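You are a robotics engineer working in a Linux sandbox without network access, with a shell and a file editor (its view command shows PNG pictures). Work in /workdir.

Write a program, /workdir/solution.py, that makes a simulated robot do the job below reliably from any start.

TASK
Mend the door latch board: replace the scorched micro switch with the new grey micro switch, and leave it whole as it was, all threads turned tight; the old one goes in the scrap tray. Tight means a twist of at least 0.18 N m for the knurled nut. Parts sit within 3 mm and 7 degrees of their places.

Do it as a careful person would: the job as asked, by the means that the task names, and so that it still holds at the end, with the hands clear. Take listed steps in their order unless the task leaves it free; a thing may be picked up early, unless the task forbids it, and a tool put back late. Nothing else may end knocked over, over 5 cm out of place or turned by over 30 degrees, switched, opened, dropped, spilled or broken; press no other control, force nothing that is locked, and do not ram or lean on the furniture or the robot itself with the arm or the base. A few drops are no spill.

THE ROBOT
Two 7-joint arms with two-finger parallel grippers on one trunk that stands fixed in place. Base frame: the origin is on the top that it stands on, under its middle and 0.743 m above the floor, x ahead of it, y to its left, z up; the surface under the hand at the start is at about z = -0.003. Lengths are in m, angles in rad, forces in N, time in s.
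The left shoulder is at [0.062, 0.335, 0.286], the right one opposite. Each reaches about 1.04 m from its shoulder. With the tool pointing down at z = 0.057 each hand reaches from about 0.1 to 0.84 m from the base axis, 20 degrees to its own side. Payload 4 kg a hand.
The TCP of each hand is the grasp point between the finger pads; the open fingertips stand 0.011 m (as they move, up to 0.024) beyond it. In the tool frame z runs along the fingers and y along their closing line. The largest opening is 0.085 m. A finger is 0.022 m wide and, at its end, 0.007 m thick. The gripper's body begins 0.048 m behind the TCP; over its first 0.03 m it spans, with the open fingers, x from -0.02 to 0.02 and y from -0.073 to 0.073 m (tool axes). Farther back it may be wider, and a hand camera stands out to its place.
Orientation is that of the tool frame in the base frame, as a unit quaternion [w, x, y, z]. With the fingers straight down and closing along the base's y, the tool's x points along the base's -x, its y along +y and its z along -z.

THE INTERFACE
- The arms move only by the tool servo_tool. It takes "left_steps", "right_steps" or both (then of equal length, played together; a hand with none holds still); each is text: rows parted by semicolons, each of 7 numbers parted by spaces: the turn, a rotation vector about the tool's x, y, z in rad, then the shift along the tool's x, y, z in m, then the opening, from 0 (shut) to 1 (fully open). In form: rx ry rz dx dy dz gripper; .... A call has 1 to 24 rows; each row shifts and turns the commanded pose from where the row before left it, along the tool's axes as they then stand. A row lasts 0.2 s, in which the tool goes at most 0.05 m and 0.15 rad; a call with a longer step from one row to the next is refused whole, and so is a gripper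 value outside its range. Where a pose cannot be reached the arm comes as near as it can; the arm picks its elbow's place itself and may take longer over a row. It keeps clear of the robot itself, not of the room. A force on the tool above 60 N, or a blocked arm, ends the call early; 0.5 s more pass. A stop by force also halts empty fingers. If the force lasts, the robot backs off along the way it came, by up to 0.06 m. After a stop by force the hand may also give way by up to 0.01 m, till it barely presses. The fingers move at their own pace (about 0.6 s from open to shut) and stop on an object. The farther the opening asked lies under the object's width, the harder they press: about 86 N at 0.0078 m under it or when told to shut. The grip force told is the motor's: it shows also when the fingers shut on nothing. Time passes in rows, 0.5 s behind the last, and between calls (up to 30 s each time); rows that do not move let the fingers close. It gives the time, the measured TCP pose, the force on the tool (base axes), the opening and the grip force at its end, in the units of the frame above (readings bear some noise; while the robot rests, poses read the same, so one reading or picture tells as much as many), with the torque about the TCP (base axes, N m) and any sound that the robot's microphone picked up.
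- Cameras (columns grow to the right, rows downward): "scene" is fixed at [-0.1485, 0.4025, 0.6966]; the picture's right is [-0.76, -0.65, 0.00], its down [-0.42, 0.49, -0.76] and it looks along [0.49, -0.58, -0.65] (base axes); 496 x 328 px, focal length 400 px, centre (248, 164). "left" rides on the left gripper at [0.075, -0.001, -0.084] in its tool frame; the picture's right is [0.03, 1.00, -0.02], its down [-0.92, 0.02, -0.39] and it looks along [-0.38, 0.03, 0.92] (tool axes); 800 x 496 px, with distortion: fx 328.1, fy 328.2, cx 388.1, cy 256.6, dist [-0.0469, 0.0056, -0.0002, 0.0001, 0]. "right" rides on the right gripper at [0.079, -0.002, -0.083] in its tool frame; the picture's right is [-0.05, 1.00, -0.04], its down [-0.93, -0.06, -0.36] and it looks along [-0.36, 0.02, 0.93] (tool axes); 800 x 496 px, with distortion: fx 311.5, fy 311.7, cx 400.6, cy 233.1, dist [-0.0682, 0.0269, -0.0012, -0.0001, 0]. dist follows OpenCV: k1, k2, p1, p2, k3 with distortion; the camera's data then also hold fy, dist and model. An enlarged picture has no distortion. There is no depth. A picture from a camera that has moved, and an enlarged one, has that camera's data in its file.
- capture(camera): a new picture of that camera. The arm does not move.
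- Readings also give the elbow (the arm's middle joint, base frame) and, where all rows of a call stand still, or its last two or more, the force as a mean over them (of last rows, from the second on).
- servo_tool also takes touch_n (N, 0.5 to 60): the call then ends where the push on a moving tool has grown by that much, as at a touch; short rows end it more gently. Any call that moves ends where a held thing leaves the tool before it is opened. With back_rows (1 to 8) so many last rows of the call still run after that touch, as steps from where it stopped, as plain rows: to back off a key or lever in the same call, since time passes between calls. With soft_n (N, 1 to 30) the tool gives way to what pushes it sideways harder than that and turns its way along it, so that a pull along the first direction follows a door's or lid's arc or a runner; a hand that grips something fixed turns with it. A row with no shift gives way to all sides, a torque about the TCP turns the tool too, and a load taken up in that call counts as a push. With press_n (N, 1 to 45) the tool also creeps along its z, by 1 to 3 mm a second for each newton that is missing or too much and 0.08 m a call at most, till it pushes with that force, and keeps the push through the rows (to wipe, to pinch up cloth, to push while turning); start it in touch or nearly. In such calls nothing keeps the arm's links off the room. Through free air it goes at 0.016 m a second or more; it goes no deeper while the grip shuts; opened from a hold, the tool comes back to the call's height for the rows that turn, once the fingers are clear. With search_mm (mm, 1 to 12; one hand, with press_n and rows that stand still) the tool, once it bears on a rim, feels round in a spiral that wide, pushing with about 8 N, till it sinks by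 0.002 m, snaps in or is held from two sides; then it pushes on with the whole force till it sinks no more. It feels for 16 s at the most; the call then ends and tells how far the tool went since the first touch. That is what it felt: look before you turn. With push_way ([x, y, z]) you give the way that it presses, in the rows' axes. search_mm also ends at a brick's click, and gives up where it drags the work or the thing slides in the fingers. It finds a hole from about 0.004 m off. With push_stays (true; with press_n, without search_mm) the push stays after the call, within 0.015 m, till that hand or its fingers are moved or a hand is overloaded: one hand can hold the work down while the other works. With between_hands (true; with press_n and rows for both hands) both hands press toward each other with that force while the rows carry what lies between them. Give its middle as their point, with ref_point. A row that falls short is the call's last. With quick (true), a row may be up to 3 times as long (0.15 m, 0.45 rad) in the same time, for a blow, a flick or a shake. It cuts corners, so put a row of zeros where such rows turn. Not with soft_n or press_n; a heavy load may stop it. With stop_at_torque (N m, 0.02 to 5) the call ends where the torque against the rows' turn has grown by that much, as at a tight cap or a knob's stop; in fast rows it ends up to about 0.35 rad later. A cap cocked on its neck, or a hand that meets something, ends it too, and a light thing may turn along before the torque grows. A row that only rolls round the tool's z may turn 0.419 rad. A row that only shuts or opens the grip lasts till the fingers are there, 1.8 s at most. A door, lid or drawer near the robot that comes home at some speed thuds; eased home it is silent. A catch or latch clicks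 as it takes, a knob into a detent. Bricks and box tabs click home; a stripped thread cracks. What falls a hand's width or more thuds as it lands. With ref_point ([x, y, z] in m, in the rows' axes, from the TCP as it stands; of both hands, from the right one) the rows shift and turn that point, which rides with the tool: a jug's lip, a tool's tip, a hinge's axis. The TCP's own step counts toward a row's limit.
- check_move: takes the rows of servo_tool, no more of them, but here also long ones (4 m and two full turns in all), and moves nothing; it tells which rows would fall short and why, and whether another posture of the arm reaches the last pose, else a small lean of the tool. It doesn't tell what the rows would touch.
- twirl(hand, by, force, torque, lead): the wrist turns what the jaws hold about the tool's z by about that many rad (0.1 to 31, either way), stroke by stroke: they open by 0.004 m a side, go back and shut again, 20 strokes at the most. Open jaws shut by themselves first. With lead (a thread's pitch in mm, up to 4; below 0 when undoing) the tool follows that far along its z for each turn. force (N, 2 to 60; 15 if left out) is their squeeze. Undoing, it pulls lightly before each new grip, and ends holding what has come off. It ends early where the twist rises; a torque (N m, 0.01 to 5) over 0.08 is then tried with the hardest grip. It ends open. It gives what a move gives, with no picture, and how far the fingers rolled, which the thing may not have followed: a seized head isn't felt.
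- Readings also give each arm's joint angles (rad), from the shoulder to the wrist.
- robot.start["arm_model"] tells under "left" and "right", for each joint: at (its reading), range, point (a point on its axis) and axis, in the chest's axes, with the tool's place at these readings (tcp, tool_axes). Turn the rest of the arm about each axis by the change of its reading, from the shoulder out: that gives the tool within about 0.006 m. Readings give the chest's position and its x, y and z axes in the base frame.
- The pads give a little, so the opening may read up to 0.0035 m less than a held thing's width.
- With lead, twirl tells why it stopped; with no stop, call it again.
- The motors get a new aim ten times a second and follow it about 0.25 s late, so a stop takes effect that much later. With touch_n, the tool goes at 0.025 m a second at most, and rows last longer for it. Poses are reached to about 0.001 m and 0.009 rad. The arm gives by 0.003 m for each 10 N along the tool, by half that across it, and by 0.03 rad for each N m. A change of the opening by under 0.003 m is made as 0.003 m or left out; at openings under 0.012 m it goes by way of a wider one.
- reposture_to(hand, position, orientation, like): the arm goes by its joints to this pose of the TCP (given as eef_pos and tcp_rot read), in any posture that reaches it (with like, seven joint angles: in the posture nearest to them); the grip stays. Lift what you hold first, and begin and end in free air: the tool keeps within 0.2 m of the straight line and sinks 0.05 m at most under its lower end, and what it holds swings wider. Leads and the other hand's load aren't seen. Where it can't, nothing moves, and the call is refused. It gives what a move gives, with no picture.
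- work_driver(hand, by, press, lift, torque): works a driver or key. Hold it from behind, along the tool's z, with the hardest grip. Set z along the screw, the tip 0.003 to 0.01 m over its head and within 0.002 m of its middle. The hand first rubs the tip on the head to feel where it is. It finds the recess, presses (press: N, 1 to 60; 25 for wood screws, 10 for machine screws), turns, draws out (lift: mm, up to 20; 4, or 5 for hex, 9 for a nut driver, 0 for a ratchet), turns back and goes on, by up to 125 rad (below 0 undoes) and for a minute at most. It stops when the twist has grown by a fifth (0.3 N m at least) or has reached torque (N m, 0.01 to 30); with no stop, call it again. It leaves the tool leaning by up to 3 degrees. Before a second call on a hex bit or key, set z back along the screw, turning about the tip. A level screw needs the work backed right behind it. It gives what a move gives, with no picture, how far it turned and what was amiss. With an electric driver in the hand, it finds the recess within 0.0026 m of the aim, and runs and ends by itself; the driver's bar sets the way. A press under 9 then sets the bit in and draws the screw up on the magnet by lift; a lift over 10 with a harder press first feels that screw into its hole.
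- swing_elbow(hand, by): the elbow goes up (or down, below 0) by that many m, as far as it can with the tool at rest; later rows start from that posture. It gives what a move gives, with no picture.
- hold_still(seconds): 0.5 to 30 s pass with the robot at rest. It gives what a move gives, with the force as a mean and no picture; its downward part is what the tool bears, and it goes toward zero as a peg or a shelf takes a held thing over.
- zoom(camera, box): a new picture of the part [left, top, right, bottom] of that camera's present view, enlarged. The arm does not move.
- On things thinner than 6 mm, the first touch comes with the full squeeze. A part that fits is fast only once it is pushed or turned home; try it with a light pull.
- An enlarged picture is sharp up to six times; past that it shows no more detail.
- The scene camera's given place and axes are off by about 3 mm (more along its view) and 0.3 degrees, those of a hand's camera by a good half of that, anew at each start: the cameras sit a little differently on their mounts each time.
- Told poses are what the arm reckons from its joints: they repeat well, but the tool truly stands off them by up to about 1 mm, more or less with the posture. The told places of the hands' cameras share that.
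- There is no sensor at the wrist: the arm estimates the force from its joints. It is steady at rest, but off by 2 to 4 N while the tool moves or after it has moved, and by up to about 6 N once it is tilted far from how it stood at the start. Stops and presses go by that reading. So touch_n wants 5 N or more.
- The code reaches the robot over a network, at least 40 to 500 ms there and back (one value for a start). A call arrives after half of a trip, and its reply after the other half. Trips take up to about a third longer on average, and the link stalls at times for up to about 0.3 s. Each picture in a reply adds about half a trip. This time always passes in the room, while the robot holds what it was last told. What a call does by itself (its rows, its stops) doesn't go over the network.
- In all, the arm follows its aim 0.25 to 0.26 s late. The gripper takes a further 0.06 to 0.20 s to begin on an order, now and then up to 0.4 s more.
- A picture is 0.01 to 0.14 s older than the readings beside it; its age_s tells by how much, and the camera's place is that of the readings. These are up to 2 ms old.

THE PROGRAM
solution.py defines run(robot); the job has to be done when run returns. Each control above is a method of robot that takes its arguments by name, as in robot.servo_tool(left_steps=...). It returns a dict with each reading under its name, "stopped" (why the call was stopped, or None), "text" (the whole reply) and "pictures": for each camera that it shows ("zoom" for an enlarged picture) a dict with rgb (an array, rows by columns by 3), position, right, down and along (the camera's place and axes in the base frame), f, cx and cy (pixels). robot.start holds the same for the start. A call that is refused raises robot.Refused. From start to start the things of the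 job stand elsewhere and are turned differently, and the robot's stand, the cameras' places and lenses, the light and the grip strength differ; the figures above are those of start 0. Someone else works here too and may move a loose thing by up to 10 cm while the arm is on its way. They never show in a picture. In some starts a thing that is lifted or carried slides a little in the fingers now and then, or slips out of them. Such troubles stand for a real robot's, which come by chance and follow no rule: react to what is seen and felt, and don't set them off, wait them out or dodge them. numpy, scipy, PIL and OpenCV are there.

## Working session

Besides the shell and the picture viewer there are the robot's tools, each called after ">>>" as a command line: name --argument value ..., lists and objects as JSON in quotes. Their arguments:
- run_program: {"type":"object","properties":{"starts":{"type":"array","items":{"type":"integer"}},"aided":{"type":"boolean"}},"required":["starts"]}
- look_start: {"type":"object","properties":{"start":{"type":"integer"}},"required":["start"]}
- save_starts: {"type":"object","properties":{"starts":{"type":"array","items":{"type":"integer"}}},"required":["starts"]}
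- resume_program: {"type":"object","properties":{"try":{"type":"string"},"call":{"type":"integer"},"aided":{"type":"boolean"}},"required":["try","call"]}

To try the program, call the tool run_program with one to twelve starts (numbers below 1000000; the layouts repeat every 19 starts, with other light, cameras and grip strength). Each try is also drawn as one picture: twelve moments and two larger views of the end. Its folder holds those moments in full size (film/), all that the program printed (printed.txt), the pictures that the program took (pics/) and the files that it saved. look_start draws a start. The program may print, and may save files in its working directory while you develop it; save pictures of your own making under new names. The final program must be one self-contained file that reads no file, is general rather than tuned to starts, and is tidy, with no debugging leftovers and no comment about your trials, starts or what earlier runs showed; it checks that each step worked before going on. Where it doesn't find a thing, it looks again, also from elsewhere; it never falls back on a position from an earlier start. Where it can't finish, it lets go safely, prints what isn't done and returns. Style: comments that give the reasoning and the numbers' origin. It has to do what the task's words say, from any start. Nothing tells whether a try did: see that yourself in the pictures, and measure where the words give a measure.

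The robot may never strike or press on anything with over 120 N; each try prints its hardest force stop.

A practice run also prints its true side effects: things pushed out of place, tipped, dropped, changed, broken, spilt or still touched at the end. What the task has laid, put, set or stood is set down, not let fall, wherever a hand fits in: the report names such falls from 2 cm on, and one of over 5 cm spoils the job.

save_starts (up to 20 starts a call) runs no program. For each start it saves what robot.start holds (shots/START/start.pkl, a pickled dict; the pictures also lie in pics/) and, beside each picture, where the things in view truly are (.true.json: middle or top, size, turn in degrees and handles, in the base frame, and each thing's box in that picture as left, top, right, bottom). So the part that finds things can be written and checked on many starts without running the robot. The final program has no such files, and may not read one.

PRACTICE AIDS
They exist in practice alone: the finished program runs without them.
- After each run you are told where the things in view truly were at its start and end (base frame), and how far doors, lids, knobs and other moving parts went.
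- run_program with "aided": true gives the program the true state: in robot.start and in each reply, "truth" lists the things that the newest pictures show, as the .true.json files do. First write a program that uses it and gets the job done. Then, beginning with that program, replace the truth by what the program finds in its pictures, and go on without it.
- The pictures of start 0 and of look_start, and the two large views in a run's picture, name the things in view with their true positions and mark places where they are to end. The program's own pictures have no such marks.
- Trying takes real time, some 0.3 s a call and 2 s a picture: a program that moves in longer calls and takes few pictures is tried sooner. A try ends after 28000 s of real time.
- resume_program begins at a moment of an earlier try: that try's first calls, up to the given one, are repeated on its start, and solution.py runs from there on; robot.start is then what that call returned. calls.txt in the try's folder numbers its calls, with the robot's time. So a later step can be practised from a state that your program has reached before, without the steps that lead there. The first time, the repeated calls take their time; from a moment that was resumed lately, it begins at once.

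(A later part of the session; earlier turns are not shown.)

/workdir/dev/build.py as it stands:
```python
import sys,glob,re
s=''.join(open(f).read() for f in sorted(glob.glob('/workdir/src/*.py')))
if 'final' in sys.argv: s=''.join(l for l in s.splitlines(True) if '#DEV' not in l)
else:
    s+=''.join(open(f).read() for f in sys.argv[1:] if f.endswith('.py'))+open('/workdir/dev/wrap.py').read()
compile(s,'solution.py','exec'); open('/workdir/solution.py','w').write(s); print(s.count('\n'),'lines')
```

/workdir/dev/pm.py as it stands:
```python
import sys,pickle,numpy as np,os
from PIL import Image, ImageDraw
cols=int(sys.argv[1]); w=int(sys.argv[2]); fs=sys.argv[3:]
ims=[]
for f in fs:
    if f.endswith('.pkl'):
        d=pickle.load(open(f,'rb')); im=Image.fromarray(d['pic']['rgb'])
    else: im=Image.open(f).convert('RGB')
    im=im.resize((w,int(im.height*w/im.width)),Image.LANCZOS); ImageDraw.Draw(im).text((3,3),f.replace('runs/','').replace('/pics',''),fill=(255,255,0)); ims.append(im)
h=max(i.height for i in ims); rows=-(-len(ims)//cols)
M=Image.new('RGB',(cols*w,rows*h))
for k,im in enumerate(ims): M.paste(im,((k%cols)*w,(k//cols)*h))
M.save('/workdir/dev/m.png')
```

>>> run_program --starts '[200,201,202,203,204,205,206,207,208,209]'

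```text
start 200: the program ran to its end; ended at 983 s after 512 calls; force stops 0; side effects: none; picture: runs/026_start200/film.png
truly, at the start (base frame, m): cam lever middle [0.281, -0.008, 0.014], turned -86.0 degrees; cam lever middle [0.287, -0.095, 0.014], turned -86.0 degrees; red micro switch middle [0.239, 0.0, 0.013], turned -176.0 degrees; grey micro switch middle [0.319, 0.062, -0.001], turned 90.0 degrees; blue micro switch middle [0.246, -0.088, 0.013], turned -176.0 degrees; keeper bar middle [0.246, -0.043, 0.026], turned -86.0 degrees; knurled nut middle [0.24, 0.033, 0.03], turned -86.0 degrees; knurled nut middle [0.252, -0.119, 0.03], turned -86.0 degrees; scorched micro switch middle [0.242, -0.044, 0.013], turned -176.0 degrees; latch scrap top [0.304, 0.226, -0.002], turned -100.0 degrees; travel mug middle [0.559, 0.206, 0.082], turned 134.0 degrees; latch leaflet middle [0.493, -0.143, 0.13], turned -94.0 degrees; scrap tray middle [0.304, 0.226, 0.007], turned -100.0 degrees; switch carton middle [0.537, 0.457, 0.031], turned -21.0 degrees; bleach bottle middle [0.306, 0.486, 0.127], turned 134.0 degrees; latte mug middle [0.463, -0.537, 0.061], turned -56.0 degrees
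truly, at the end (base frame, m): red micro switch middle [0.239, 0.0, 0.013], turned -176.0 degrees; grey micro switch middle [0.243, -0.044, 0.013], turned -175.0 degrees; keeper bar middle [0.247, -0.043, 0.026], turned -86.0 degrees; knurled nut middle [0.24, 0.033, 0.03], turned -20.0 degrees; scorched micro switch middle [0.309, 0.224, 0.002], turned -160.0 degrees; latch scrap top [0.304, 0.226, -0.002], turned -100.0 degrees; scrap tray middle [0.304, 0.226, 0.007], turned -100.0 degrees; bleach bottle middle [0.306, 0.486, 0.127], turned 134.0 degrees
The board is mended.

start 201: the program ran to its end; ended at 359 s after 283 calls; force stops 0; side effects: none; picture: runs/026_start201/film.png
truly, at the start (base frame, m): cam lever middle [0.296, -0.116, 0.015], turned -85.0 degrees; cam lever middle [0.304, -0.207, 0.015], turned -85.0 degrees; red micro switch middle [0.252, -0.107, 0.014], turned -175.0 degrees; grey micro switch middle [0.341, -0.052, -0.001], turned 168.0 degrees; blue micro switch middle [0.259, -0.201, 0.014], turned -175.0 degrees; keeper bar middle [0.26, -0.153, 0.027], turned -85.0 degrees; knurled nut middle [0.254, -0.073, 0.032], turned 22.0 degrees; knurled nut middle [0.266, -0.233, 0.033], turned -15.0 degrees; scorched micro switch middle [0.256, -0.154, 0.014], turned -175.0 degrees; latch scrap top [0.295, 0.149, -0.002], turned -95.0 degrees; pepper mill middle [0.578, -0.52, 0.084], turned 129.0 degrees; latch leaflet middle [0.566, -0.117, 0.135], turned -84.0 degrees; cordless drill middle [0.296, -0.492, 0.105], turned -69.0 degrees; scrap tray middle [0.295, 0.149, 0.008], turned -95.0 degrees; switch carton middle [0.586, 0.26, 0.027], turned -75.0 degrees
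truly, at the end (base frame, m): cam lever middle [0.296, -0.116, 0.015], turned -85.0 degrees; cam lever middle [0.304, -0.207, 0.015], turned -85.0 degrees; red micro switch middle [0.252, -0.107, 0.014], turned -175.0 degrees; blue micro switch middle [0.259, -0.201, 0.014], turned -175.0 degrees; keeper bar middle [0.26, -0.153, 0.027], turned -85.0 degrees; knurled nut middle [0.254, -0.073, 0.032], turned 22.0 degrees; knurled nut middle [0.266, -0.233, 0.033], turned -15.0 degrees; scorched micro switch middle [0.256, -0.154, 0.014], turned -175.0 degrees; latch scrap top [0.295, 0.149, -0.002], turned -95.0 degrees; cordless drill middle [0.304, -0.519, 0.105], turned -60.0 degrees; pepper mill middle [0.578, -0.52, 0.084], turned 129.0 degrees
Setback: the new switch was not found
Setback: the latch board was not found
Setback: the latch board was not found
Setback: the latch board was not found
Setback: the latch board was not found
Setback: the latch board was not found
Setback: the latch board was not found
Setback: the latch board was not found
Setback: the latch board was not found
Not done: find the board, the tray and the new switch; take off the first nut; take off the second nut; take off the keeper bar; put the scorched switch in the tray; put in the new switch; see that all switches sit in their seats; put back the keeper bar; put on the first nut; put on the second nut; tighten the second nut; tighten the first nut; see that the old switch lies in the tray; take the hand away

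start 202: the program ran to its end; ended at 983 s after 523 calls; force stops 0; side effects: none; picture: runs/026_start202/film.png
truly, at the start (base frame, m): cam lever middle [0.401, 0.057, 0.021], turned -174.0 degrees; cam lever middle [0.312, 0.047, 0.021], turned -174.0 degrees; red micro switch middle [0.408, 0.1, 0.02], turned 96.0 degrees; grey micro switch middle [0.546, 0.052, 0.005], turned 175.0 degrees; blue micro switch middle [0.318, 0.09, 0.02], turned 96.0 degrees; keeper bar middle [0.364, 0.091, 0.032], turned -174.0 degrees; knurled nut middle [0.442, 0.099, 0.039], turned -152.0 degrees; knurled nut middle [0.287, 0.083, 0.037], turned -174.0 degrees; scorched micro switch middle [0.363, 0.095, 0.02], turned 96.0 degrees; latch scrap top [0.644, 0.06, 0.004], turned -168.0 degrees; latch leaflet middle [0.488, -0.172, 0.135], turned -167.0 degrees; cordless drill middle [0.359, 0.278, 0.111], turned 111.0 degrees; scrap tray middle [0.644, 0.06, 0.013], turned -168.0 degrees
truly, at the end (base frame, m): cam lever middle [0.401, 0.057, 0.021], turned -174.0 degrees; cam lever middle [0.312, 0.047, 0.021], turned -174.0 degrees; red micro switch middle [0.408, 0.1, 0.02], turned 96.0 degrees; grey micro switch middle [0.362, 0.096, 0.02], turned 96.0 degrees; blue micro switch middle [0.318, 0.09, 0.02], turned 96.0 degrees; keeper bar middle [0.365, 0.09, 0.032], turned -174.0 degrees; knurled nut middle [0.442, 0.099, 0.037], turned 43.0 degrees; knurled nut middle [0.287, 0.083, 0.037], turned -77.0 degrees; scorched micro switch middle [0.644, 0.058, 0.008], turned -139.0 degrees; latch scrap top [0.646, 0.059, 0.004], turned -168.0 degrees; cordless drill middle [0.359, 0.278, 0.111], turned 111.0 degrees
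The board is mended.

start 203: the program ran to its end; ended at 911 s after 519 calls; force stops 0; side effects: none; picture: runs/026_start203/film.png
truly, at the start (base frame, m): cam lever middle [0.287, 0.117, 0.022], turned -141.0 degrees; cam lever middle [0.214, 0.058, 0.022], turned -141.0 degrees; red micro switch middle [0.269, 0.16, 0.021], turned 129.0 degrees; grey micro switch middle [0.392, 0.138, 0.005], turned -90.0 degrees; blue micro switch middle [0.193, 0.099, 0.021], turned 129.0 degrees; keeper bar middle [0.235, 0.127, 0.034], turned -141.0 degrees; knurled nut middle [0.299, 0.179, 0.041], turned -60.0 degrees; knurled nut middle [0.171, 0.075, 0.039], turned -141.0 degrees; scorched micro switch middle [0.231, 0.13, 0.021], turned 129.0 degrees; latch scrap top [0.481, 0.232, 0.004], turned -139.0 degrees; cleaner bottle middle [0.4, 0.394, 0.125], turned 25.0 degrees; latch leaflet middle [0.408, -0.076, 0.132], turned -141.0 degrees; scrap tray middle [0.481, 0.232, 0.013], turned -139.0 degrees
truly, at the end (base frame, m): cam lever middle [0.287, 0.117, 0.022], turned -141.0 degrees; cam lever middle [0.214, 0.058, 0.022], turned -141.0 degrees; red micro switch middle [0.269, 0.16, 0.021], turned 129.0 degrees; grey micro switch middle [0.231, 0.13, 0.021], turned 129.0 degrees; blue micro switch middle [0.193, 0.099, 0.021], turned 129.0 degrees; keeper bar middle [0.235, 0.126, 0.034], turned -141.0 degrees; knurled nut middle [0.299, 0.179, 0.039], turned 165.0 degrees; knurled nut middle [0.171, 0.075, 0.039], turned 116.0 degrees; scorched micro switch middle [0.481, 0.232, 0.009], turned 161.0 degrees; latch scrap top [0.481, 0.232, 0.004], turned -139.0 degrees; cleaner bottle middle [0.4, 0.394, 0.125], turned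 25.0 degrees; latch leaflet middle [0.408, -0.076, 0.132], turned -141.0 degrees; scrap tray middle [0.481, 0.232, 0.013], turned -139.0 degrees
The board is mended.

start 204: the program ran to its end; ended at 944 s after 582 calls; force stops 0; side effects: none; picture: runs/026_start204/film.png
truly, at the start (base frame, m): cam lever middle [0.48, 0.01, 0.02], turned -179.0 degrees; cam lever middle [0.393, 0.008, 0.02], turned -179.0 degrees; red micro switch middle [0.491, 0.051, 0.019], turned 91.0 degrees; grey micro switch middle [0.277, 0.16, 0.004], turned 164.0 degrees; blue micro switch middle [0.402, 0.05, 0.019], turned 91.0 degrees; keeper bar middle [0.448, 0.046, 0.031], turned -179.0 degrees; knurled nut middle [0.523, 0.048, 0.036], turned -27.0 degrees; knurled nut middle [0.372, 0.045, 0.035], turned -179.0 degrees; scorched micro switch middle [0.447, 0.051, 0.019], turned 91.0 degrees; latch scrap top [0.739, -0.01, 0.003], turned 178.0 degrees; latch leaflet middle [0.442, -0.275, 0.14], turned -178.0 degrees; cleaner bottle middle [0.473, 0.209, 0.125], turned 140.0 degrees
truly, at the end (base frame, m): cam lever middle [0.48, 0.01, 0.02], turned -179.0 degrees; cam lever middle [0.393, 0.008, 0.02], turned -179.0 degrees; red micro switch middle [0.491, 0.051, 0.019], turned 91.0 degrees; grey micro switch middle [0.447, 0.051, 0.019], turned 92.0 degrees; blue micro switch middle [0.402, 0.05, 0.019], turned 91.0 degrees; keeper bar middle [0.447, 0.046, 0.031], turned -179.0 degrees; knurled nut middle [0.523, 0.048, 0.039], turned -6.0 degrees; knurled nut middle [0.372, 0.045, 0.036], turned 145.0 degrees; scorched micro switch middle [0.737, -0.012, 0.008], turned 83.0 degrees; latch scrap top [0.739, -0.01, 0.003], turned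 178.0 degrees; cleaner bottle middle [0.473, 0.209, 0.125], turned 140.0 degrees; latch leaflet middle [0.442, -0.275, 0.14], turned -178.0 degrees; scrap tray middle [0.739, -0.01, 0.012], turned 178.0 degrees
Setback: stopped in row 11 (left hand): the held thing left the tool; the commanded pose is now the measured one
Setback: stopped in row 11 (left hand): the held thing left the tool; the commanded pose is now the measured one
Setback: the fingers lost the second nut
Setback: stopped in row 11 (left hand): the held thing left the tool; the commanded pose is now the measured one
Setback: the fingers lost the second nut
Setback: stopped in row 11 (left hand): the held thing left the tool; the commanded pose is now the measured one
Setback: the fingers lost the second nut
Setback: the fingers lost the second nut
Setback: stopped in row 11 (left hand): the held thing left the tool; the commanded pose is now the measured one
Not done: tighten the second nut; tighten the first nut; see that the old switch lies in the tray; take the hand away

start 205: the program ran to its end; ended at 1065 s after 511 calls; force stops 0; side effects: none; picture: runs/026_start205/film.png
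truly, at the start (base frame, m): cam lever middle [0.298, -0.113, 0.011], turned -50.0 degrees; cam lever middle [0.355, -0.18, 0.011], turned -50.0 degrees; red micro switch middle [0.259, -0.132, 0.011], turned -140.0 degrees; grey micro switch middle [0.395, -0.276, -0.004], turned -170.0 degrees; blue micro switch middle [0.317, -0.2, 0.011], turned -140.0 degrees; keeper bar middle [0.29, -0.162, 0.023], turned -50.0 degrees; knurled nut middle [0.241, -0.104, 0.028], turned -50.0 degrees; knurled nut middle [0.34, -0.22, 0.028], turned 33.0 degrees; scorched micro switch middle [0.288, -0.166, 0.011], turned -140.0 degrees; latch scrap top [0.173, 0.075, -0.005], turned -46.0 degrees; latch leaflet middle [0.534, -0.093, 0.129], turned -32.0 degrees; pepper mill middle [0.414, 0.298, 0.081], turned 16.0 degrees
truly, at the end (base frame, m): cam lever middle [0.298, -0.113, 0.011], turned -50.0 degrees; cam lever middle [0.355, -0.18, 0.011], turned -50.0 degrees; red micro switch middle [0.259, -0.132, 0.011], turned -140.0 degrees; grey micro switch middle [0.288, -0.166, 0.011], turned -140.0 degrees; blue micro switch middle [0.317, -0.2, 0.011], turned -140.0 degrees; keeper bar middle [0.291, -0.163, 0.023], turned -49.0 degrees; knurled nut middle [0.241, -0.104, 0.028], turned 99.0 degrees; knurled nut middle [0.34, -0.22, 0.028], turned 158.0 degrees; scorched micro switch middle [0.174, 0.075, -0.001], turned -107.0 degrees; latch scrap top [0.173, 0.075, -0.005], turned -46.0 degrees; pepper mill middle [0.414, 0.298, 0.081], turned 16.0 degrees
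Setback: stopped in row 10 (left hand): the held thing left the tool; the commanded pose is now the measured one
The board is mended.

start 206: the program ran to its end; ended at 1260 s after 667 calls; force stops 0; side effects: latch scorched was dropped, not set down; picture: runs/026_start206/film.png
truly, at the start (base frame, m): cam lever middle [0.31, -0.167, 0.017], turned -91.0 degrees; cam lever middle [0.308, -0.257, 0.017], turned -91.0 degrees; red micro switch middle [0.268, -0.155, 0.016], turned 179.0 degrees; grey micro switch middle [0.373, -0.023, 0.001], turned -64.0 degrees; blue micro switch middle [0.266, -0.246, 0.016], turned 179.0 degrees; keeper bar middle [0.272, -0.2, 0.028], turned -91.0 degrees; knurled nut middle [0.273, -0.122, 0.034], turned -158.0 degrees; knurled nut middle [0.27, -0.277, 0.034], turned -102.0 degrees; scorched micro switch middle [0.267, -0.2, 0.016], turned 179.0 degrees; latch scrap top [0.337, 0.09, -0.001], turned -92.0 degrees; latch leaflet middle [0.531, -0.239, 0.125], turned -86.0 degrees; scrap tray middle [0.337, 0.09, 0.009], turned -92.0 degrees; switch carton middle [0.649, 0.246, 0.03], turned -108.0 degrees
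truly, at the end (base frame, m): cam lever middle [0.31, -0.167, 0.017], turned -91.0 degrees; cam lever middle [0.308, -0.257, 0.017], turned -91.0 degrees; red micro switch middle [0.268, -0.155, 0.016], turned 179.0 degrees; blue micro switch middle [0.266, -0.246, 0.016], turned 179.0 degrees; keeper bar middle [0.272, -0.199, 0.028], turned -91.0 degrees; knurled nut middle [0.273, -0.122, 0.033], turned -170.0 degrees; knurled nut middle [0.27, -0.277, 0.033], turned -28.0 degrees; scorched micro switch middle [0.339, 0.094, 0.007], turned 2.0 degrees; latch scrap top [0.339, 0.095, -0.001], turned -86.0 degrees; scrap tray middle [0.339, 0.095, 0.009], turned -86.0 degrees
Setback: the scorched switch does not lie in the tray
Setback: the fingers missed the scorched switch
Setback: the fingers missed the scorched switch
The board is mended.

start 207: the program ran to its end; ended at 995 s after 605 calls; force stops 0; side effects: none; picture: runs/026_start207/film.png
truly, at the start (base frame, m): cam lever middle [0.273, -0.026, 0.016], turned -88.0 degrees; cam lever middle [0.276, -0.12, 0.016], turned -88.0 degrees; red micro switch middle [0.228, -0.015, 0.016], turned -178.0 degrees; grey micro switch middle [0.323, -0.079, 0.0], turned 147.0 degrees; blue micro switch middle [0.231, -0.111, 0.016], turned -178.0 degrees; keeper bar middle [0.234, -0.062, 0.029], turned -88.0 degrees; knurled nut middle [0.232, 0.02, 0.035], turned 175.0 degrees; knurled nut middle [0.236, -0.144, 0.035], turned -61.0 degrees; scorched micro switch middle [0.23, -0.063, 0.016], turned -178.0 degrees; latch scrap top [0.308, 0.209, -0.002], turned -87.0 degrees; latch leaflet middle [0.503, -0.12, 0.124], turned -79.0 degrees; kitchen cleaner spray middle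 [0.496, -0.506, 0.129], turned -66.0 degrees; switch carton middle [0.545, 0.407, 0.031], turned -61.0 degrees; scrap tray middle [0.308, 0.209, 0.008], turned -87.0 degrees; travel mug middle [0.233, -0.275, 0.082], turned -19.0 degrees; tumbler middle [0.333, -0.422, 0.041], turned 22.0 degrees
truly, at the end (base frame, m): cam lever middle [0.273, -0.026, 0.016], turned -88.0 degrees; cam lever middle [0.276, -0.12, 0.016], turned -88.0 degrees; red micro switch middle [0.228, -0.015, 0.016], turned -178.0 degrees; grey micro switch middle [0.23, -0.063, 0.016], turned -178.0 degrees; blue micro switch middle [0.231, -0.111, 0.016], turned -178.0 degrees; keeper bar middle [0.234, -0.063, 0.029], turned -89.0 degrees; knurled nut middle [0.232, 0.02, 0.034], turned 138.0 degrees; knurled nut middle [0.236, -0.144, 0.034], turned 29.0 degrees; scorched micro switch middle [0.309, 0.208, 0.004], turned -178.0 degrees; latch scrap top [0.308, 0.209, -0.002], turned -87.0 degrees; scrap tray middle [0.308, 0.209, 0.008], turned -87.0 degrees
The board is mended.

start 208: the program ran to its end; ended at 1279 s after 617 calls; force stops 0; side effects: none; picture: runs/026_start208/film.png
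truly, at the start (base frame, m): cam lever middle [0.249, -0.064, 0.02], turned -85.0 degrees; cam lever middle [0.257, -0.152, 0.02], turned -85.0 degrees; red micro switch middle [0.207, -0.056, 0.02], turned -175.0 degrees; grey micro switch middle [0.117, -0.207, 0.004], turned -110.0 degrees; blue micro switch middle [0.215, -0.146, 0.02], turned -175.0 degrees; keeper bar middle [0.215, -0.1, 0.032], turned -85.0 degrees; knurled nut middle [0.208, -0.023, 0.038], turned 162.0 degrees; knurled nut middle [0.221, -0.177, 0.037], turned -7.0 degrees; scorched micro switch middle [0.211, -0.101, 0.02], turned -175.0 degrees; latch scrap top [0.249, 0.16, 0.003], turned -81.0 degrees; latch leaflet middle [0.52, -0.178, 0.139], turned -84.0 degrees; pepper mill middle [0.252, -0.296, 0.09], turned -41.0 degrees; switch carton middle [0.559, 0.311, 0.035], turned -77.0 degrees; tumbler middle [0.258, -0.494, 0.046], turned 96.0 degrees
truly, at the end (base frame, m): cam lever middle [0.249, -0.064, 0.02], turned -85.0 degrees; cam lever middle [0.257, -0.152, 0.02], turned -85.0 degrees; red micro switch middle [0.207, -0.056, 0.02], turned -175.0 degrees; grey micro switch middle [0.21, -0.102, 0.02], turned -175.0 degrees; blue micro switch middle [0.215, -0.146, 0.02], turned -175.0 degrees; keeper bar middle [0.215, -0.1, 0.032], turned -85.0 degrees; knurled nut middle [0.208, -0.023, 0.037], turned -85.0 degrees; knurled nut middle [0.221, -0.177, 0.037], turned 71.0 degrees; scorched micro switch middle [0.249, 0.16, 0.008], turned -171.0 degrees; latch scrap top [0.249, 0.16, 0.003], turned -81.0 degrees; scrap tray middle [0.249, 0.16, 0.013], turned -81.0 degrees
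The board is mended.

start 209: the program ran to its end; ended at 1164 s after 513 calls; force stops 0; side effects: none; picture: runs/026_start209/film.png
truly, at the start (base frame, m): cam lever middle [0.246, -0.081, 0.017], turned -88.0 degrees; cam lever middle [0.249, -0.169, 0.017], turned -88.0 degrees; red micro switch middle [0.204, -0.071, 0.017], turned -178.0 degrees; grey micro switch middle [0.119, -0.171, 0.002], turned -8.0 degrees; blue micro switch middle [0.207, -0.16, 0.017], turned -178.0 degrees; keeper bar middle [0.21, -0.115, 0.029], turned -88.0 degrees; knurled nut middle [0.207, -0.038, 0.033], turned -88.0 degrees; knurled nut middle [0.213, -0.191, 0.034], turned 6.0 degrees; scorched micro switch middle [0.206, -0.116, 0.017], turned -178.0 degrees; latch scrap top [0.264, 0.134, 0.001], turned -97.0 degrees; cordless drill middle [0.332, -0.467, 0.108], turned 21.0 degrees; latch leaflet middle [0.505, -0.094, 0.14], turned -95.0 degrees; switch carton middle [0.514, 0.298, 0.031], turned -118.0 degrees; scrap tray middle [0.264, 0.134, 0.01], turned -97.0 degrees
truly, at the end (base frame, m): cam lever middle [0.246, -0.081, 0.017], turned -88.0 degrees; cam lever middle [0.249, -0.169, 0.017], turned -88.0 degrees; red micro switch middle [0.204, -0.071, 0.017], turned -178.0 degrees; grey micro switch middle [0.206, -0.116, 0.017], turned -178.0 degrees; blue micro switch middle [0.207, -0.16, 0.017], turned -178.0 degrees; keeper bar middle [0.21, -0.115, 0.029], turned -88.0 degrees; knurled nut middle [0.207, -0.038, 0.033], turned 130.0 degrees; knurled nut middle [0.213, -0.191, 0.033], turned -56.0 degrees; scorched micro switch middle [0.264, 0.134, 0.005], turned 174.0 degrees; latch scrap top [0.264, 0.134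, 0.001], turned -97.0 degrees; switch carton middle [0.514, 0.298, 0.031], turned -118.0 degrees; scrap tray middle [0.264, 0.134, 0.01], turned -97.0 degrees
The board is mended.
```

View /workdir/runs/026_start201/film.png

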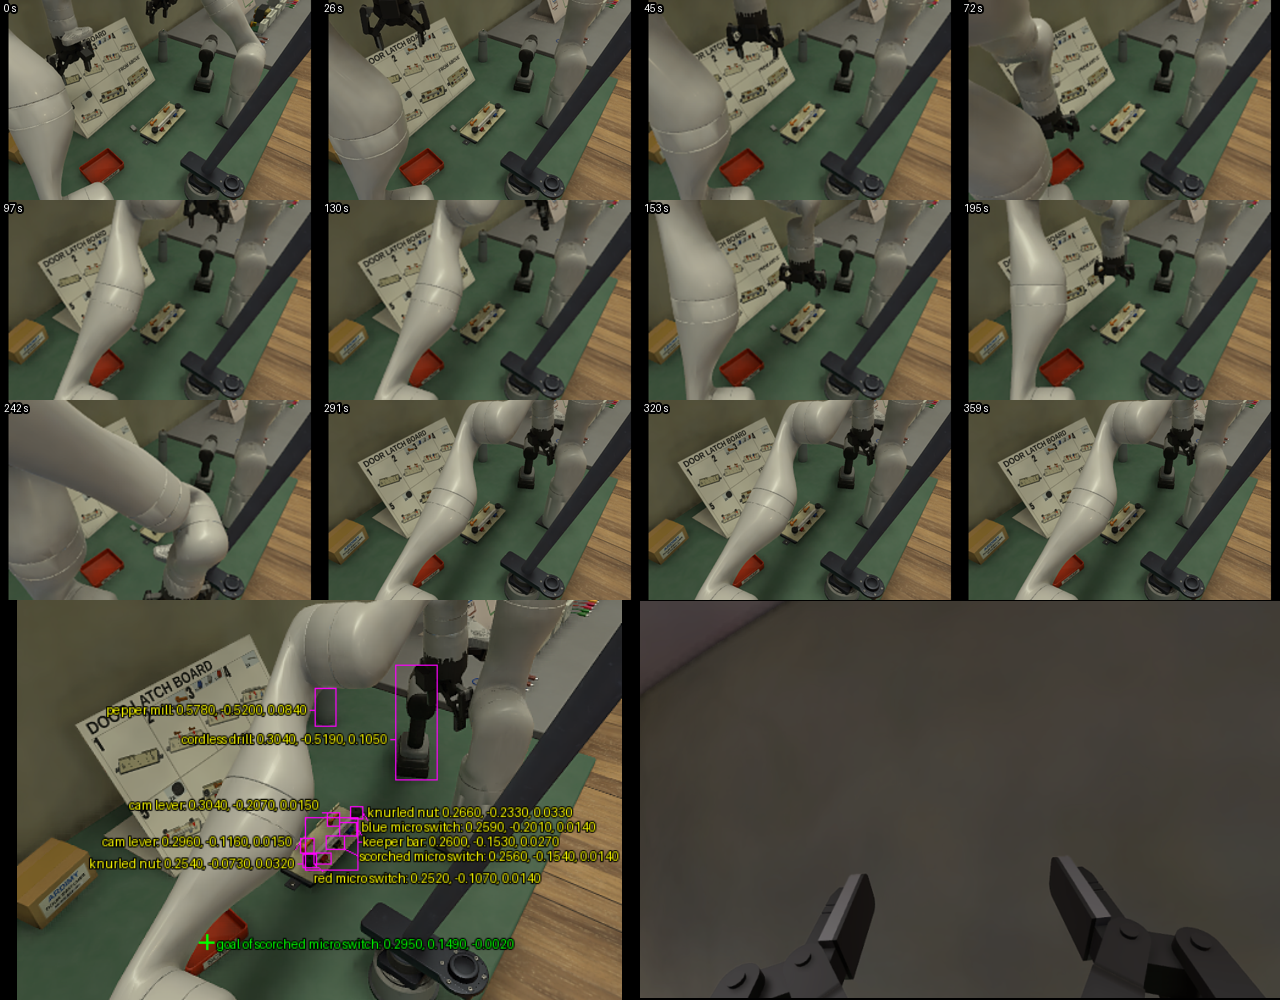

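```bash
cd /workdir && ls runs/026_start201/pics | grep png | head -30 | tr '\n' ' '; echo; head -c 1500 runs/026_start201/calls.txt; echo; grep -n "left the tool" runs/026_start204/calls.txt | cut -c1-200 | head -3; python3 dev/build.py
```

```text
000_left.png 000_right.png 000_scene.png 008_scene.png 011_left.png 012_zoom.png 016_left.png 020_left.png 024_left.png 027_left.png 031_left.png 035_left.png 036_zoom.png 039_left.png 040_zoom.png 044_left.png 045_zoom.png 049_left.png 050_zoom.png 054_left.png 055_zoom.png 057_zoom.png 061_left.png 065_left.png 068_left.png 072_left.png 075_left.png 079_left.png 082_left.png 086_left.png 
1 4.8 s servo_tool
2 7.9 s servo_tool
3 17.0 s reposture_to
4 25.3 s reposture_to
5 25.7 s capture
6 26.3 s check_move
7 28.6 s servo_tool
8 28.9 s capture
9 29.4 s zoom
10 32.5 s check_move
11 37.5 s servo_tool
12 37.9 s capture
13 38.5 s check_move
14 41.4 s servo_tool
15 41.7 s capture
16 42.4 s check_move
17 45.3 s servo_tool
18 45.6 s capture
19 46.3 s check_move
20 49.1 s servo_tool
21 49.4 s capture
22 50.1 s check_move
23 53.7 s servo_tool
24 54.0 s capture
25 55.7 s check_move
26 59.4 s servo_tool
27 59.7 s capture
28 60.3 s zoom
29 60.9 s check_move
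30 63.3 s servo_tool
31 63.6 s capture
32 64.3 s zoom
33 66.0 s check_move
34 70.7 s servo_tool
35 71.0 s capture
36 71.7 s zoom
37 73.1 s check_move
38 76.1 s servo_tool
39 76.5 s capture
40 77.2 s zoom
41 77.7 s check_move
42 81.7 s servo_tool
43 82.1 s capture
44 82.8 s zoom
45 83.3 s zoom
46 86.1 s check_move
47 90.0 s servo_tool
48 90.3 s capture
49 91.1 s check_move
50 96.5 s servo_tool
51 96.9 s capture
52 97.6 s check_move
53 100.5 s servo_tool
54 100.8 s capture
55 101.5 s check_move
56 104.5 s servo_tool
57 104.9 s capture
58 105.6 s check_move
59 108.5 s servo_tool
60 108.8 s capture
61 109.6 s check_move
62 113.2 s servo_tool
63 113.6 s capture
64 114.4 s check_move
65 118.2 s servo_tool
66 118.6 s capture
67 119.3 s check_move
68 122.8 s servo_tool
69 123.1 s capture
70 123.9 s check_move
71 129.6 s servo_tool
72 130.1 s capture
73 130.8 s check_move
74 136.5 s servo_tool
75 138.3 s servo_tool
76 138.7 s cap
2002 lines
```

>>> run_program --starts '[201,204,206]' --aided true

```text
start 201: the program ran to its end; ended at 383 s after 287 calls; force stops 0; side effects: none; picture: runs/027_start201/film.png
truly, at the start (base frame, m): cam lever middle [0.296, -0.116, 0.015], turned -85.0 degrees; cam lever middle [0.304, -0.207, 0.015], turned -85.0 degrees; red micro switch middle [0.252, -0.107, 0.014], turned -175.0 degrees; grey micro switch middle [0.341, -0.052, -0.001], turned 168.0 degrees; blue micro switch middle [0.259, -0.201, 0.014], turned -175.0 degrees; keeper bar middle [0.26, -0.153, 0.027], turned -85.0 degrees; knurled nut middle [0.254, -0.073, 0.032], turned 22.0 degrees; knurled nut middle [0.266, -0.233, 0.033], turned -15.0 degrees; scorched micro switch middle [0.256, -0.154, 0.014], turned -175.0 degrees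; latch scrap top [0.295, 0.149, -0.002], turned -95.0 degrees; latte mug middle [0.51, -0.545, 0.061], turned -76.0 degrees; latch leaflet middle [0.566, -0.117, 0.135], turned -84.0 degrees; scrap tray middle [0.295, 0.149, 0.008], turned -95.0 degrees; switch carton middle [0.586, 0.26, 0.027], turned -75.0 degrees; pepper mill middle [0.248, 0.364, 0.084], turned 129.0 degrees
truly, at the end (base frame, m): cam lever middle [0.296, -0.116, 0.015], turned -85.0 degrees; cam lever middle [0.304, -0.207, 0.015], turned -85.0 degrees; red micro switch middle [0.252, -0.107, 0.014], turned -175.0 degrees; blue micro switch middle [0.259, -0.201, 0.014], turned -175.0 degrees; keeper bar middle [0.26, -0.153, 0.027], turned -85.0 degrees; knurled nut middle [0.254, -0.073, 0.032], turned 22.0 degrees; knurled nut middle [0.266, -0.233, 0.033], turned -15.0 degrees; scorched micro switch middle [0.256, -0.154, 0.014], turned -175.0 degrees; latch scrap top [0.295, 0.149, -0.002], turned -95.0 degrees; latte mug middle [0.51, -0.545, 0.061], turned -76.0 degrees
Setback: the latch board could not be measured
Setback: the new switch was not found
Setback: the latch board was not found
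Setback: the latch board was not found
Setback: the latch board was not found
Setback: the latch board was not found
Setback: the latch board was not found
Setback: the latch board was not found
Setback: the latch board was not found
Not done: find the board, the tray and the new switch; take off the first nut; take off the second nut; take off the keeper bar; put the scorched switch in the tray; put in the new switch; see that all switches sit in their seats; put back the keeper bar; put on the first nut; put on the second nut; tighten the second nut; tighten the first nut; see that the old switch lies in the tray; take the hand away

start 204: the program ran to its end; ended at 968 s after 589 calls; force stops 0; side effects: none; picture: runs/027_start204/film.png
truly, at the start (base frame, m): cam lever middle [0.48, 0.01, 0.02], turned -179.0 degrees; cam lever middle [0.393, 0.008, 0.02], turned -179.0 degrees; red micro switch middle [0.491, 0.051, 0.019], turned 91.0 degrees; grey micro switch middle [0.277, 0.16, 0.004], turned 164.0 degrees; blue micro switch middle [0.402, 0.05, 0.019], turned 91.0 degrees; keeper bar middle [0.448, 0.046, 0.031], turned -179.0 degrees; knurled nut middle [0.523, 0.048, 0.036], turned -27.0 degrees; knurled nut middle [0.372, 0.045, 0.035], turned -179.0 degrees; scorched micro switch middle [0.447, 0.051, 0.019], turned 91.0 degrees; latch scrap top [0.739, -0.01, 0.003], turned 178.0 degrees; latch leaflet middle [0.442, -0.275, 0.14], turned -178.0 degrees
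truly, at the end (base frame, m): cam lever middle [0.48, 0.01, 0.02], turned -179.0 degrees; cam lever middle [0.393, 0.008, 0.02], turned -179.0 degrees; red micro switch middle [0.491, 0.051, 0.019], turned 91.0 degrees; grey micro switch middle [0.447, 0.051, 0.019], turned 92.0 degrees; blue micro switch middle [0.402, 0.05, 0.019], turned 91.0 degrees; keeper bar middle [0.448, 0.046, 0.031], turned -179.0 degrees; knurled nut middle [0.523, 0.048, 0.039], turned 36.0 degrees; knurled nut middle [0.372, 0.045, 0.036], turned 50.0 degrees; scorched micro switch middle [0.739, -0.011, 0.008], turned 88.0 degrees; latch scrap top [0.739, -0.011, 0.003], turned 178.0 degrees; latch leaflet middle [0.442, -0.275, 0.14], turned -178.0 degrees; scrap tray middle [0.739, -0.011, 0.012], turned 178.0 degrees
Setback: stopped in row 11 (left hand): the held thing left the tool; the commanded pose is now the measured one
Setback: stopped in row 11 (left hand): the held thing left the tool; the commanded pose is now the measured one
Setback: stopped in row 11 (left hand): the held thing left the tool; the commanded pose is now the measured one
Setback: stopped in row 11 (left hand): the held thing left the tool; the commanded pose is now the measured one
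Setback: stopped in row 11 (left hand): the held thing left the tool; the commanded pose is now the measured one
Setback: the fingers lost the second nut
Setback: the fingers lost the second nut
Setback: stopped in row 4 (left hand): the held thing left the tool; the commanded pose is now the measured one
Setback: stopped in row 11 (left hand): the held thing left the tool; the commanded pose is now the measured one
Not done: tighten the second nut; tighten the first nut; see that the old switch lies in the tray; take the hand away

start 206: the program ran to its end; ended at 1002 s after 513 calls; force stops 0; side effects: none; picture: runs/027_start206/film.png
truly, at the start (base frame, m): cam lever middle [0.31, -0.167, 0.017], turned -91.0 degrees; cam lever middle [0.308, -0.257, 0.017], turned -91.0 degrees; red micro switch middle [0.268, -0.155, 0.016], turned 179.0 degrees; grey micro switch middle [0.373, -0.023, 0.001], turned -64.0 degrees; blue micro switch middle [0.266, -0.246, 0.016], turned 179.0 degrees; keeper bar middle [0.272, -0.2, 0.028], turned -91.0 degrees; knurled nut middle [0.273, -0.122, 0.034], turned -158.0 degrees; knurled nut middle [0.27, -0.277, 0.034], turned -102.0 degrees; scorched micro switch middle [0.267, -0.2, 0.016], turned 179.0 degrees; latch scrap top [0.337, 0.09, -0.001], turned -92.0 degrees; latch leaflet middle [0.531, -0.239, 0.125], turned -86.0 degrees; scrap tray middle [0.337, 0.09, 0.009], turned -92.0 degrees; switch carton middle [0.649, 0.246, 0.03], turned -108.0 degrees
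truly, at the end (base frame, m): cam lever middle [0.31, -0.167, 0.017], turned -91.0 degrees; cam lever middle [0.308, -0.257, 0.017], turned -91.0 degrees; red micro switch middle [0.268, -0.155, 0.016], turned 179.0 degrees; blue micro switch middle [0.266, -0.246, 0.016], turned 179.0 degrees; keeper bar middle [0.272, -0.2, 0.028], turned -91.0 degrees; knurled nut middle [0.273, -0.122, 0.033], turned -152.0 degrees; knurled nut middle [0.27, -0.277, 0.033], turned 164.0 degrees; scorched micro switch middle [0.337, 0.09, 0.004], turned 178.0 degrees; latch scrap top [0.337, 0.09, -0.001], turned -92.0 degrees; scrap tray middle [0.337, 0.09, 0.009], turned -92.0 degrees
The board is mended.
```

```bash
cd /workdir && grep -nE "board|recogn|comb|SETB|glow" runs/027_start201/log.txt | cut -c1-200 | head -30; grep -n -B12 "SETBACK Lost" runs/027_start201/log.txt | cut -c1-200; echo; grep -n -m1 -B14 -A3 "SETB" runs/027_start204/log.txt | cut -c1-230;  python3 dev/pm.py 3 560 runs/026_start201/pics/0{49_left,50_zoom,55_zoom}.png runs/027_start201/o*comb_new*jpg runs/027_start201/o0*board.jpg
```

```text
7:    board? 0.9031 True
18:    board score 0.52 [0.264 -0.153 -0.006] 178.6 ERR [4.1 -0.1 -0.1] yaw -85.3/-85.0 tilt 0.0/0 size 0.178
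19:    SETBACK Trouble('the latch board could not be measured') attempt>survey>measure_board
25:    board? 0.9094 True
36:    board score 0.82 [0.26 -0.153 -0.007] 178.8 ERR [-0.4 -0.1 -0.4] yaw -85.5/-85.0 tilt 0.0/0 size 0.178
41:    board score 0.89 [0.259 -0.153 -0.006] 177.7 ERR [-0.9 0.2 0.5] yaw -85.4/-85.0 tilt 0.0/0 size 0.178
42:    glow [83.15 15.77 51.79]
45:    recognise scrap tray score 0.98 [0.295 0.148 -0.006] [0.98 0.98 0.58 0.58] ERR [-0.1 -0.7 -0.4] yaw 84.6/-95.0 tilt 0.0/0
48:    recognise nothing new switch [0.342 -0.051 0.001]
93:    comb new switch score 0.52 [0.034 -0.005 0.017] ERR [-222.9 101.1 -1.2] yaw 179.8/-175.0 tilt 89.4/0
100:    SETBACK Lost('the new switch was not found') attempt>survey>find
104:    board? 0 True
105:    board? 0 True
106:    board? 0 True
107:    board? 0 True
108:    board? 0 True
109:    board? 0 True
110:    SETBACK Trouble('the latch board was not found') attempt>survey>find_board
114:    board? 0 True
115:    board? 0 True
116:    board? 0 True
117:    board? 0 True
118:    board? 0 True
119:    board? 0 True
120:    SETBACK Trouble('the latch board was not found') attempt>survey>find_board
124:    board? 0 True
125:    board? 0 True
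126:    board? 0 True
127:    board? 0 True
128:    board? 0 True
88-    go_over 0 135 cost 0.3285 gap [0.096 0.111] route gap [0.096 0.086] top 0.1596 [0.529 -1.26 0.16 -2.111 -0.129 0.077]
89-161 t259 servo l 24 1.00  [224.6 -123.5 159] F [0.1 1.1 0.4] Tz 0.31 w 0.0852 0.1 q3,7 [-0.19 1.72] el [0.18 0.13 0.63] 
90-162 t261 servo l 6 1.00  [221.4 -173.3 158.8] F [-0.3 1.5 0.4] Tz 0.43 w 0.0852 0.2 q3,7 [-0.29 2.08] el [0.21 0.09 0.6] 
91-    go_over 15 135 cost 0.5414 gap [0.104 0.091] route gap [0.096 0.052] top 0.1596 [0.205 -1.378 0.16 -1.814 -0.146 0.036]
92-177 t275 servo l 14 1.00  [99.9 129.5 159.1] F [-1.2 0.4 1.1] Tz 0.15 w 0.0852 0.1 q3,7 [-0.38 2.13] el [0.08 0.32 0.71] 
93-    comb new switch score 0.52 [0.034 -0.005 0.017] ERR [-222.9 101.1 -1.2] yaw 179.8/-175.0 tilt 89.4/0
94-    go_over 0 135 cost 0.2795 gap [0.096 0.04] route gap [0.096 0.023] top 0.1594 [0.444 -1.503 0.12 -2.133 -0.127 0.08]
95-186 t288 servo l 16 1.00  [89.4 -112.9 119.2] F [-0.3 1.2 0.7] Tz 0.31 w 0.0852 0.0 q3,7 [-0.42 2.05] el [0.17 0.1 0.62] 
96-    go_over 30 135 cost 0.567 gap [0.127 0.085] route gap [0.103 0.042] top 0.1596 [0.466 -1.459 0.16 -1.113 -0.135 -0.066]
97-190 t294 servo l 14 1.00  [111.9 -133 159.5] F [0.9 0.8 1.2] Tz 0.26 w 0.0852 0.0 q3,7 [-0.15 1.24] el [0.13 0.14 0.66] 
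98-    go_over 46 135 cost 0.9771 gap [0.136 0.032] route gap [0.096 0.031] top 0.1595 [0.75 -1.396 0.159 -0.648 -0.09 -0.184]
99-198 t303 servo l 21 1.00  [190.3 -408.6 159.5] F [-1 0.5 1.5] Tz 0.26 w 0.0852 0.0 q3,7 [0.04 0.71] el [0.14 -0.04 0.47] 
100:    SETBACK Lost('the new switch was not found') attempt>survey>find

369-374 t598 servo l 11 0.35  [371.4 45 67.9] F [0.6 -0.5 0.9] Tz -0.2 w 0.0304 0.0 q3,7 [1.02 -1.08] el [0.12 0.03 0.57] 
370-375 t598 servo l 2 0.35  [371.7 45.6 63.9] F [0.8 -0.9 0.7] Tz -0.14 w 0.0304 0.0 q3,7 [1.01 -1.07] el [0.13 0.03 0.57] 
371-376 t600 servo l 2 0.22  [371.9 45.5 64] F [0.7 -1.1 0.4] Tz -0.17 w 0.022 16.7 q3,7 [1.01 -1.07] el [0.13 0.03 0.57] 
372-377 t603 servo l 11 0.22  [371.5 45.2 63.2] F [-0.8 0.3 1.2] Tz -0.14 w 0.022 16.4 q3,7 [-0.84 1.17] el [0.36 0.28 0.58] 
373-378 t604 servo l 2 0.35  [372 45.2 63.3] F [0.3 0.4 1.1] Tz -0.1 w 0.0304 0.0 q3,7 [-0.84 1.17] el [0.35 0.28 0.58] 
374-379 t608 servo l 11 0.35  [371.8 44.1 68.7] F [1 0.3 0] Tz -0.11 w 0.0304 0.0 q3,7 [0.87 -1.18] el [0.14 0.05 0.59] 
375-380 t609 servo l 2 0.35  [371.6 45.2 63.2] F [-0.2 0.3 0.8] Tz 0.05 w 0.0304 0.0 q3,7 [0.86 -1.17] el [0.14 0.05 0.59] 
376-381 t611 servo l 2 0.22  [371.8 45.1 63.4] F [0.3 0.5 0.6] Tz 0.05 w 0.022 17.1 q3,7 [0.86 -1.17] el [0.14 0.05 0.59] 
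377-382 t614 servo l 11 0.22  [372.1 45.2 64.3] F [-1.1 0.8 2.6] Tz 0.03 w 0.0224 18.3 q3,7 [-0.9 1.12] el [0.36 0.29 0.57] 
378-383 t615 servo l 2 0.35  [372 45.5 63.2] F [1.1 -0.6 0.2] Tz 0.02 w 0.0308 0.1 q3,7 [-0.9 1.12] el [0.36 0.29 0.57] 
379-384 t619 servo l 11 0.35  [370.9 44.9 68.5] F [-0.3 0.3 0.9] Tz -0.02 w 0.0308 0.0 q3,7 [0.9 -1.16] el [0.14 0.05 0.59] 
380-385 t620 servo l 2 0.35  [372 45.1 64.1] F [-0.8 1 0.5] Tz 0.15 w 0.0308 0.2 q3,7 [0.89 -1.15] el [0.14 0.05 0.59] 
381-386 t621 servo l 2 0.22  [371.7 45.3 64.1] F [-0.8 0.8 0.7] Tz 0.11 w 0.0227 17.2 q3,7 [0.88 -1.15] el [0.14 0.05 0.59] 
382-387 t625 servo l 11 0.22  [372.2 43.5 66.6] F [-0.2 -0.1 1.3] Tz -0.04 w 0.0179 0.0 q3,7 [-0.97 1.09] el [0.37 0.3 0.57] ['stopped in row 11 (left hand): the held thing left the tool; the commanded pose is now the measured one
383:    SETBACK Trouble('stopped in row 11 (left hand): the held thing left the tool; the commanded pose is now the measured one') attempt><lambda>>tighten>stroke>swing
384-388 t626 servo l 3 0.22  [371.6 43.7 66.8] F [-0.5 -0.5 0.9] Tz -0.02 w 0.0175 0.0 q3,7 [-0.97 1.09] el [0.37 0.3 0.56] 
385-389 t628 servo l 2 0.34  [371.6 43.7 66.8] F [-0.6 -0.4 0.6] Tz -0.03 w 0.0296 0.0 q3,7 [-0.97 1.09] el [0.37 0.3 0.56] 
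386-390 t629 servo l 5 0.34  [372.1 43.7 96.5] F [-0.7 -0.3 -0.7] Tz -0.2 w 0.0296 0.1 q3,7 [-1.02 1.14] el [0.36 0.31 0.58] 
```

```bash
cd /workdir && grep -nE "on stud|SETB|stroke|board score" runs/027_start204/log.txt | cut -c1-170 | head -20; sed -n '/on stud second/,$p' runs/027_start204/log.txt | grep -E "servo l (11|2) 0.22" | awk '{print $1,$5,$7,$8,$9,$12,$13,$15,$17,$18}' | head -50 | paste - - ; python3 dev/pm.py 3 560 runs/026_start201/pics/0{54_left,55_zoom,57_zoom}.png runs/027_start201/o0*board.jpg
```

```text
18:    board score 0.69 [0.448 0.048 -0.001] 168.7 ERR [-0.4 1.9 -0.2] yaw -178.8/-179.0 tilt 0.0/0 size 0.168
23:    board score 0.89 [0.447 0.048 -0] 167.8 ERR [-0.8 1.7 -0] yaw -178.9/-179.0 tilt 0.0/0 size 0.168
33:    stroke 0 [-2.445 1.355]
38:    on stud first nut score 0.73 [0.523 0.049 0.029] [0.32 -0.45 0.37] ERR [0.1 0.7 0.4] yaw -178.9/-27.0 tilt 0.0/0
116:    stroke 0 [-2.639 1.161]
121:    on stud second nut score 0.72 [0.372 0.046 0.029] [0.01 -0.56 0.29] ERR [-0.5 0.7 1.3] yaw -178.9/-179.0 tilt 0.0/0
328:    stroke 0 [-2.639 1.161]
333:    on stud second nut score 0.73 [0.372 0.045 0.033] [0.06 -0.95 4.08] ERR [-0.4 0.3 1.1] yaw -178.9/-175.0 tilt 0.0/0
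383:    SETBACK Trouble('stopped in row 11 (left hand): the held thing left the tool; the commanded pose is now the measured one') attempt><lambda>>tighten>stroke>swing
390:    stroke 0 [-2.64 1.16]
395:    on stud second nut score 0.84 [0.372 0.045 0.029] [0.11 -0.77 0.46] ERR [-0.4 0.5 0.4] yaw -178.9/58.0 tilt 0.0/0
405:    SETBACK Trouble('stopped in row 11 (left hand): the held thing left the tool; the commanded pose is now the measured one') attempt><lambda>>tighten>stroke>swing
412:    stroke 0 [-2.64 1.16]
417:    on stud second nut score 0.91 [0.372 0.046 0.029] [0.21 -0.65 0.37] ERR [-0.3 0.6 0.4] yaw -178.9/57.0 tilt 0.0/0
427:    SETBACK Trouble('stopped in row 11 (left hand): the held thing left the tool; the commanded pose is now the measured one') attempt><lambda>>tighten>stroke>swing
434:    stroke 0 [-2.639 1.161]
439:    on stud second nut score 0.81 [0.371 0.045 0.028] [-0.07 -0.86 -0.07] ERR [-0.6 0.4 -0.1] yaw -178.9/56.0 tilt 0.0/0
449:    SETBACK Trouble('stopped in row 11 (left hand): the held thing left the tool; the commanded pose is now the measured one') attempt><lambda>>tighten>stroke>swing
456:    stroke 0 [-2.64 1.16]
461:    on stud second nut score 0.76 [0.371 0.045 0.029] [-0.12 -0.76 0.04] ERR [-0.6 0.5 0] yaw -178.9/55.0 tilt 0.0/0
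212 2 [447.3 45.9 74.5] -1.4 1.1] 0.09 0.0192 0.0	225 2 [440.2 179.8 30.2] -1 0.4] -0.01 0.0192 0.1
275 2 [439.6 180 49.8] -0.4 1.7] -0.03 0.0189 0.1	288 2 [447 47.2 54.6] -1.1 1] -0.07 0.0192 0.0
341 2 [371.6 45.4 63.8] -0.7 0.2] -0.02 0.0227 16.3	342 11 [371.8 45.2 62.7] -0.4 1.1] -0.08 0.0227 20.9
346 2 [371.3 44.9 63.9] 0.7 0.4] -0.07 0.0224 16.1	347 11 [371.9 45.3 63] -0.6 1.1] 0.0 0.022 20.4
351 2 [371.6 45 64.1] -0.8 1.3] -0.07 0.022 17.0	352 11 [372.1 45.4 63.2] 4.7 -0.8] 0.05 0.022 17.6
356 2 [371.5 44.8 63.4] 1 0] 0.09 0.022 16.8	357 11 [372.1 45.5 62.8] 3.6 2.7] 0.03 0.022 16.6
361 2 [371.7 45.4 63.4] 0.4 1.5] -0.01 0.022 16.1	362 11 [371.8 45.4 62.9] -0.1 1.6] -0.15 0.022 16.5
366 2 [371.6 44.9 63.6] -0.1 2] -0.06 0.022 16.1	367 11 [371.9 45.4 63] 0.8 0.7] -0.08 0.022 16.7
371 2 [371.8 45.1 63.6] 0.4 2.4] -0.02 0.022 16.6	372 11 [371.7 45.1 63.1] -1.8 0.8] -0.18 0.022 17.0
376 2 [371.9 45.5 64] -1.1 0.4] -0.17 0.022 16.7	377 11 [371.5 45.2 63.2] 0.3 1.2] -0.14 0.022 16.4
381 2 [371.8 45.1 63.4] 0.5 0.6] 0.05 0.022 17.1	382 11 [372.1 45.2 64.3] 0.8 2.6] 0.03 0.0224 18.3
386 2 [371.7 45.3 64.1] 0.8 0.7] 0.11 0.0227 17.2	387 11 [372.2 43.5 66.6] -0.1 1.3] -0.04 0.0179 0.0
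404 2 [371.6 45.1 63.9] -3.1 1.1] -0.15 0.0227 16.7	405 11 [372 45.4 64.9] 2.3 10.1] -0.23 0.0208 9.8
409 2 [371.7 45.3 63.8] 0.8 1.7] -0.1 0.0227 17.2	410 11 [372.5 44.4 66.8] 0.2 0.7] -0.12 0.0179 0.0
427 2 [371.9 45.7 64.3] 0.4 0.9] -0.1 0.0227 21.0	428 11 [371.5 45.3 64.1] 0.7 2] -0.31 0.0227 18.2
432 2 [371.9 45.2 63.9] 0.8 1.2] 0.03 0.0227 16.8	433 11 [372.7 44.6 66.8] 0.1 0.3] -0.17 0.0179 0.1
450 2 [372.1 45.7 63.7] 1.1 0.6] 0.02 0.0227 16.9	451 11 [372.4 45.6 64] 0.8 0.1] -0.13 0.0227 16.5
455 2 [371.5 45.3 63.8] -1.1 0.4] -0.13 0.0227 16.9	456 11 [372.3 44.2 66.8] 0.8 1.3] -0.18 0.0179 0.1
473 2 [371.6 45.4 63.8] 0 0.3] 0.06 0.0227 17.1	474 11 [371.2 45.2 64.2] 1.6 2.6] -0.07 0.0227 16.3
478 2 [371.7 45.3 63.7] 0.1 -0.1] -0.1 0.0227 17.1	479 11 [371.4 45.4 64.3] 1.7 1.3] -0.13 0.0227 17.3
483 2 [371.6 45.3 64.2] -0.3 0.8] 0.03 0.0227 17.3	484 11 [372.9 44.4 67] 0.4 -0.2] -0.26 0.0179 0.1
501 2 [371.8 45.7 63.7] -0.3 1] -0.01 0.0227 16.9	502 11 [372.3 45 66.6] 1.1 4.6] -0.15 0.0179 1.2
519 2 [371.6 45.4 63.8] -0.7 0.9] -0.02 0.0227 16.9	520 11 [371.8 45.5 64.1] 1.2 3.8] -0.17 0.0227 18.0
524 2 [371.9 45.4 64] -0.6 0.8] 0.05 0.0227 16.9	525 11 [372 45.2 64.3] 1.7 1.7] -0.08 0.0227 17.2
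529 2 [371.5 45.1 63.9] 0.2 1] -0.12 0.0227 16.5	530 11 [371.4 45.3 64.2] 2.9 3] -0.17 0.0227 19.4
```

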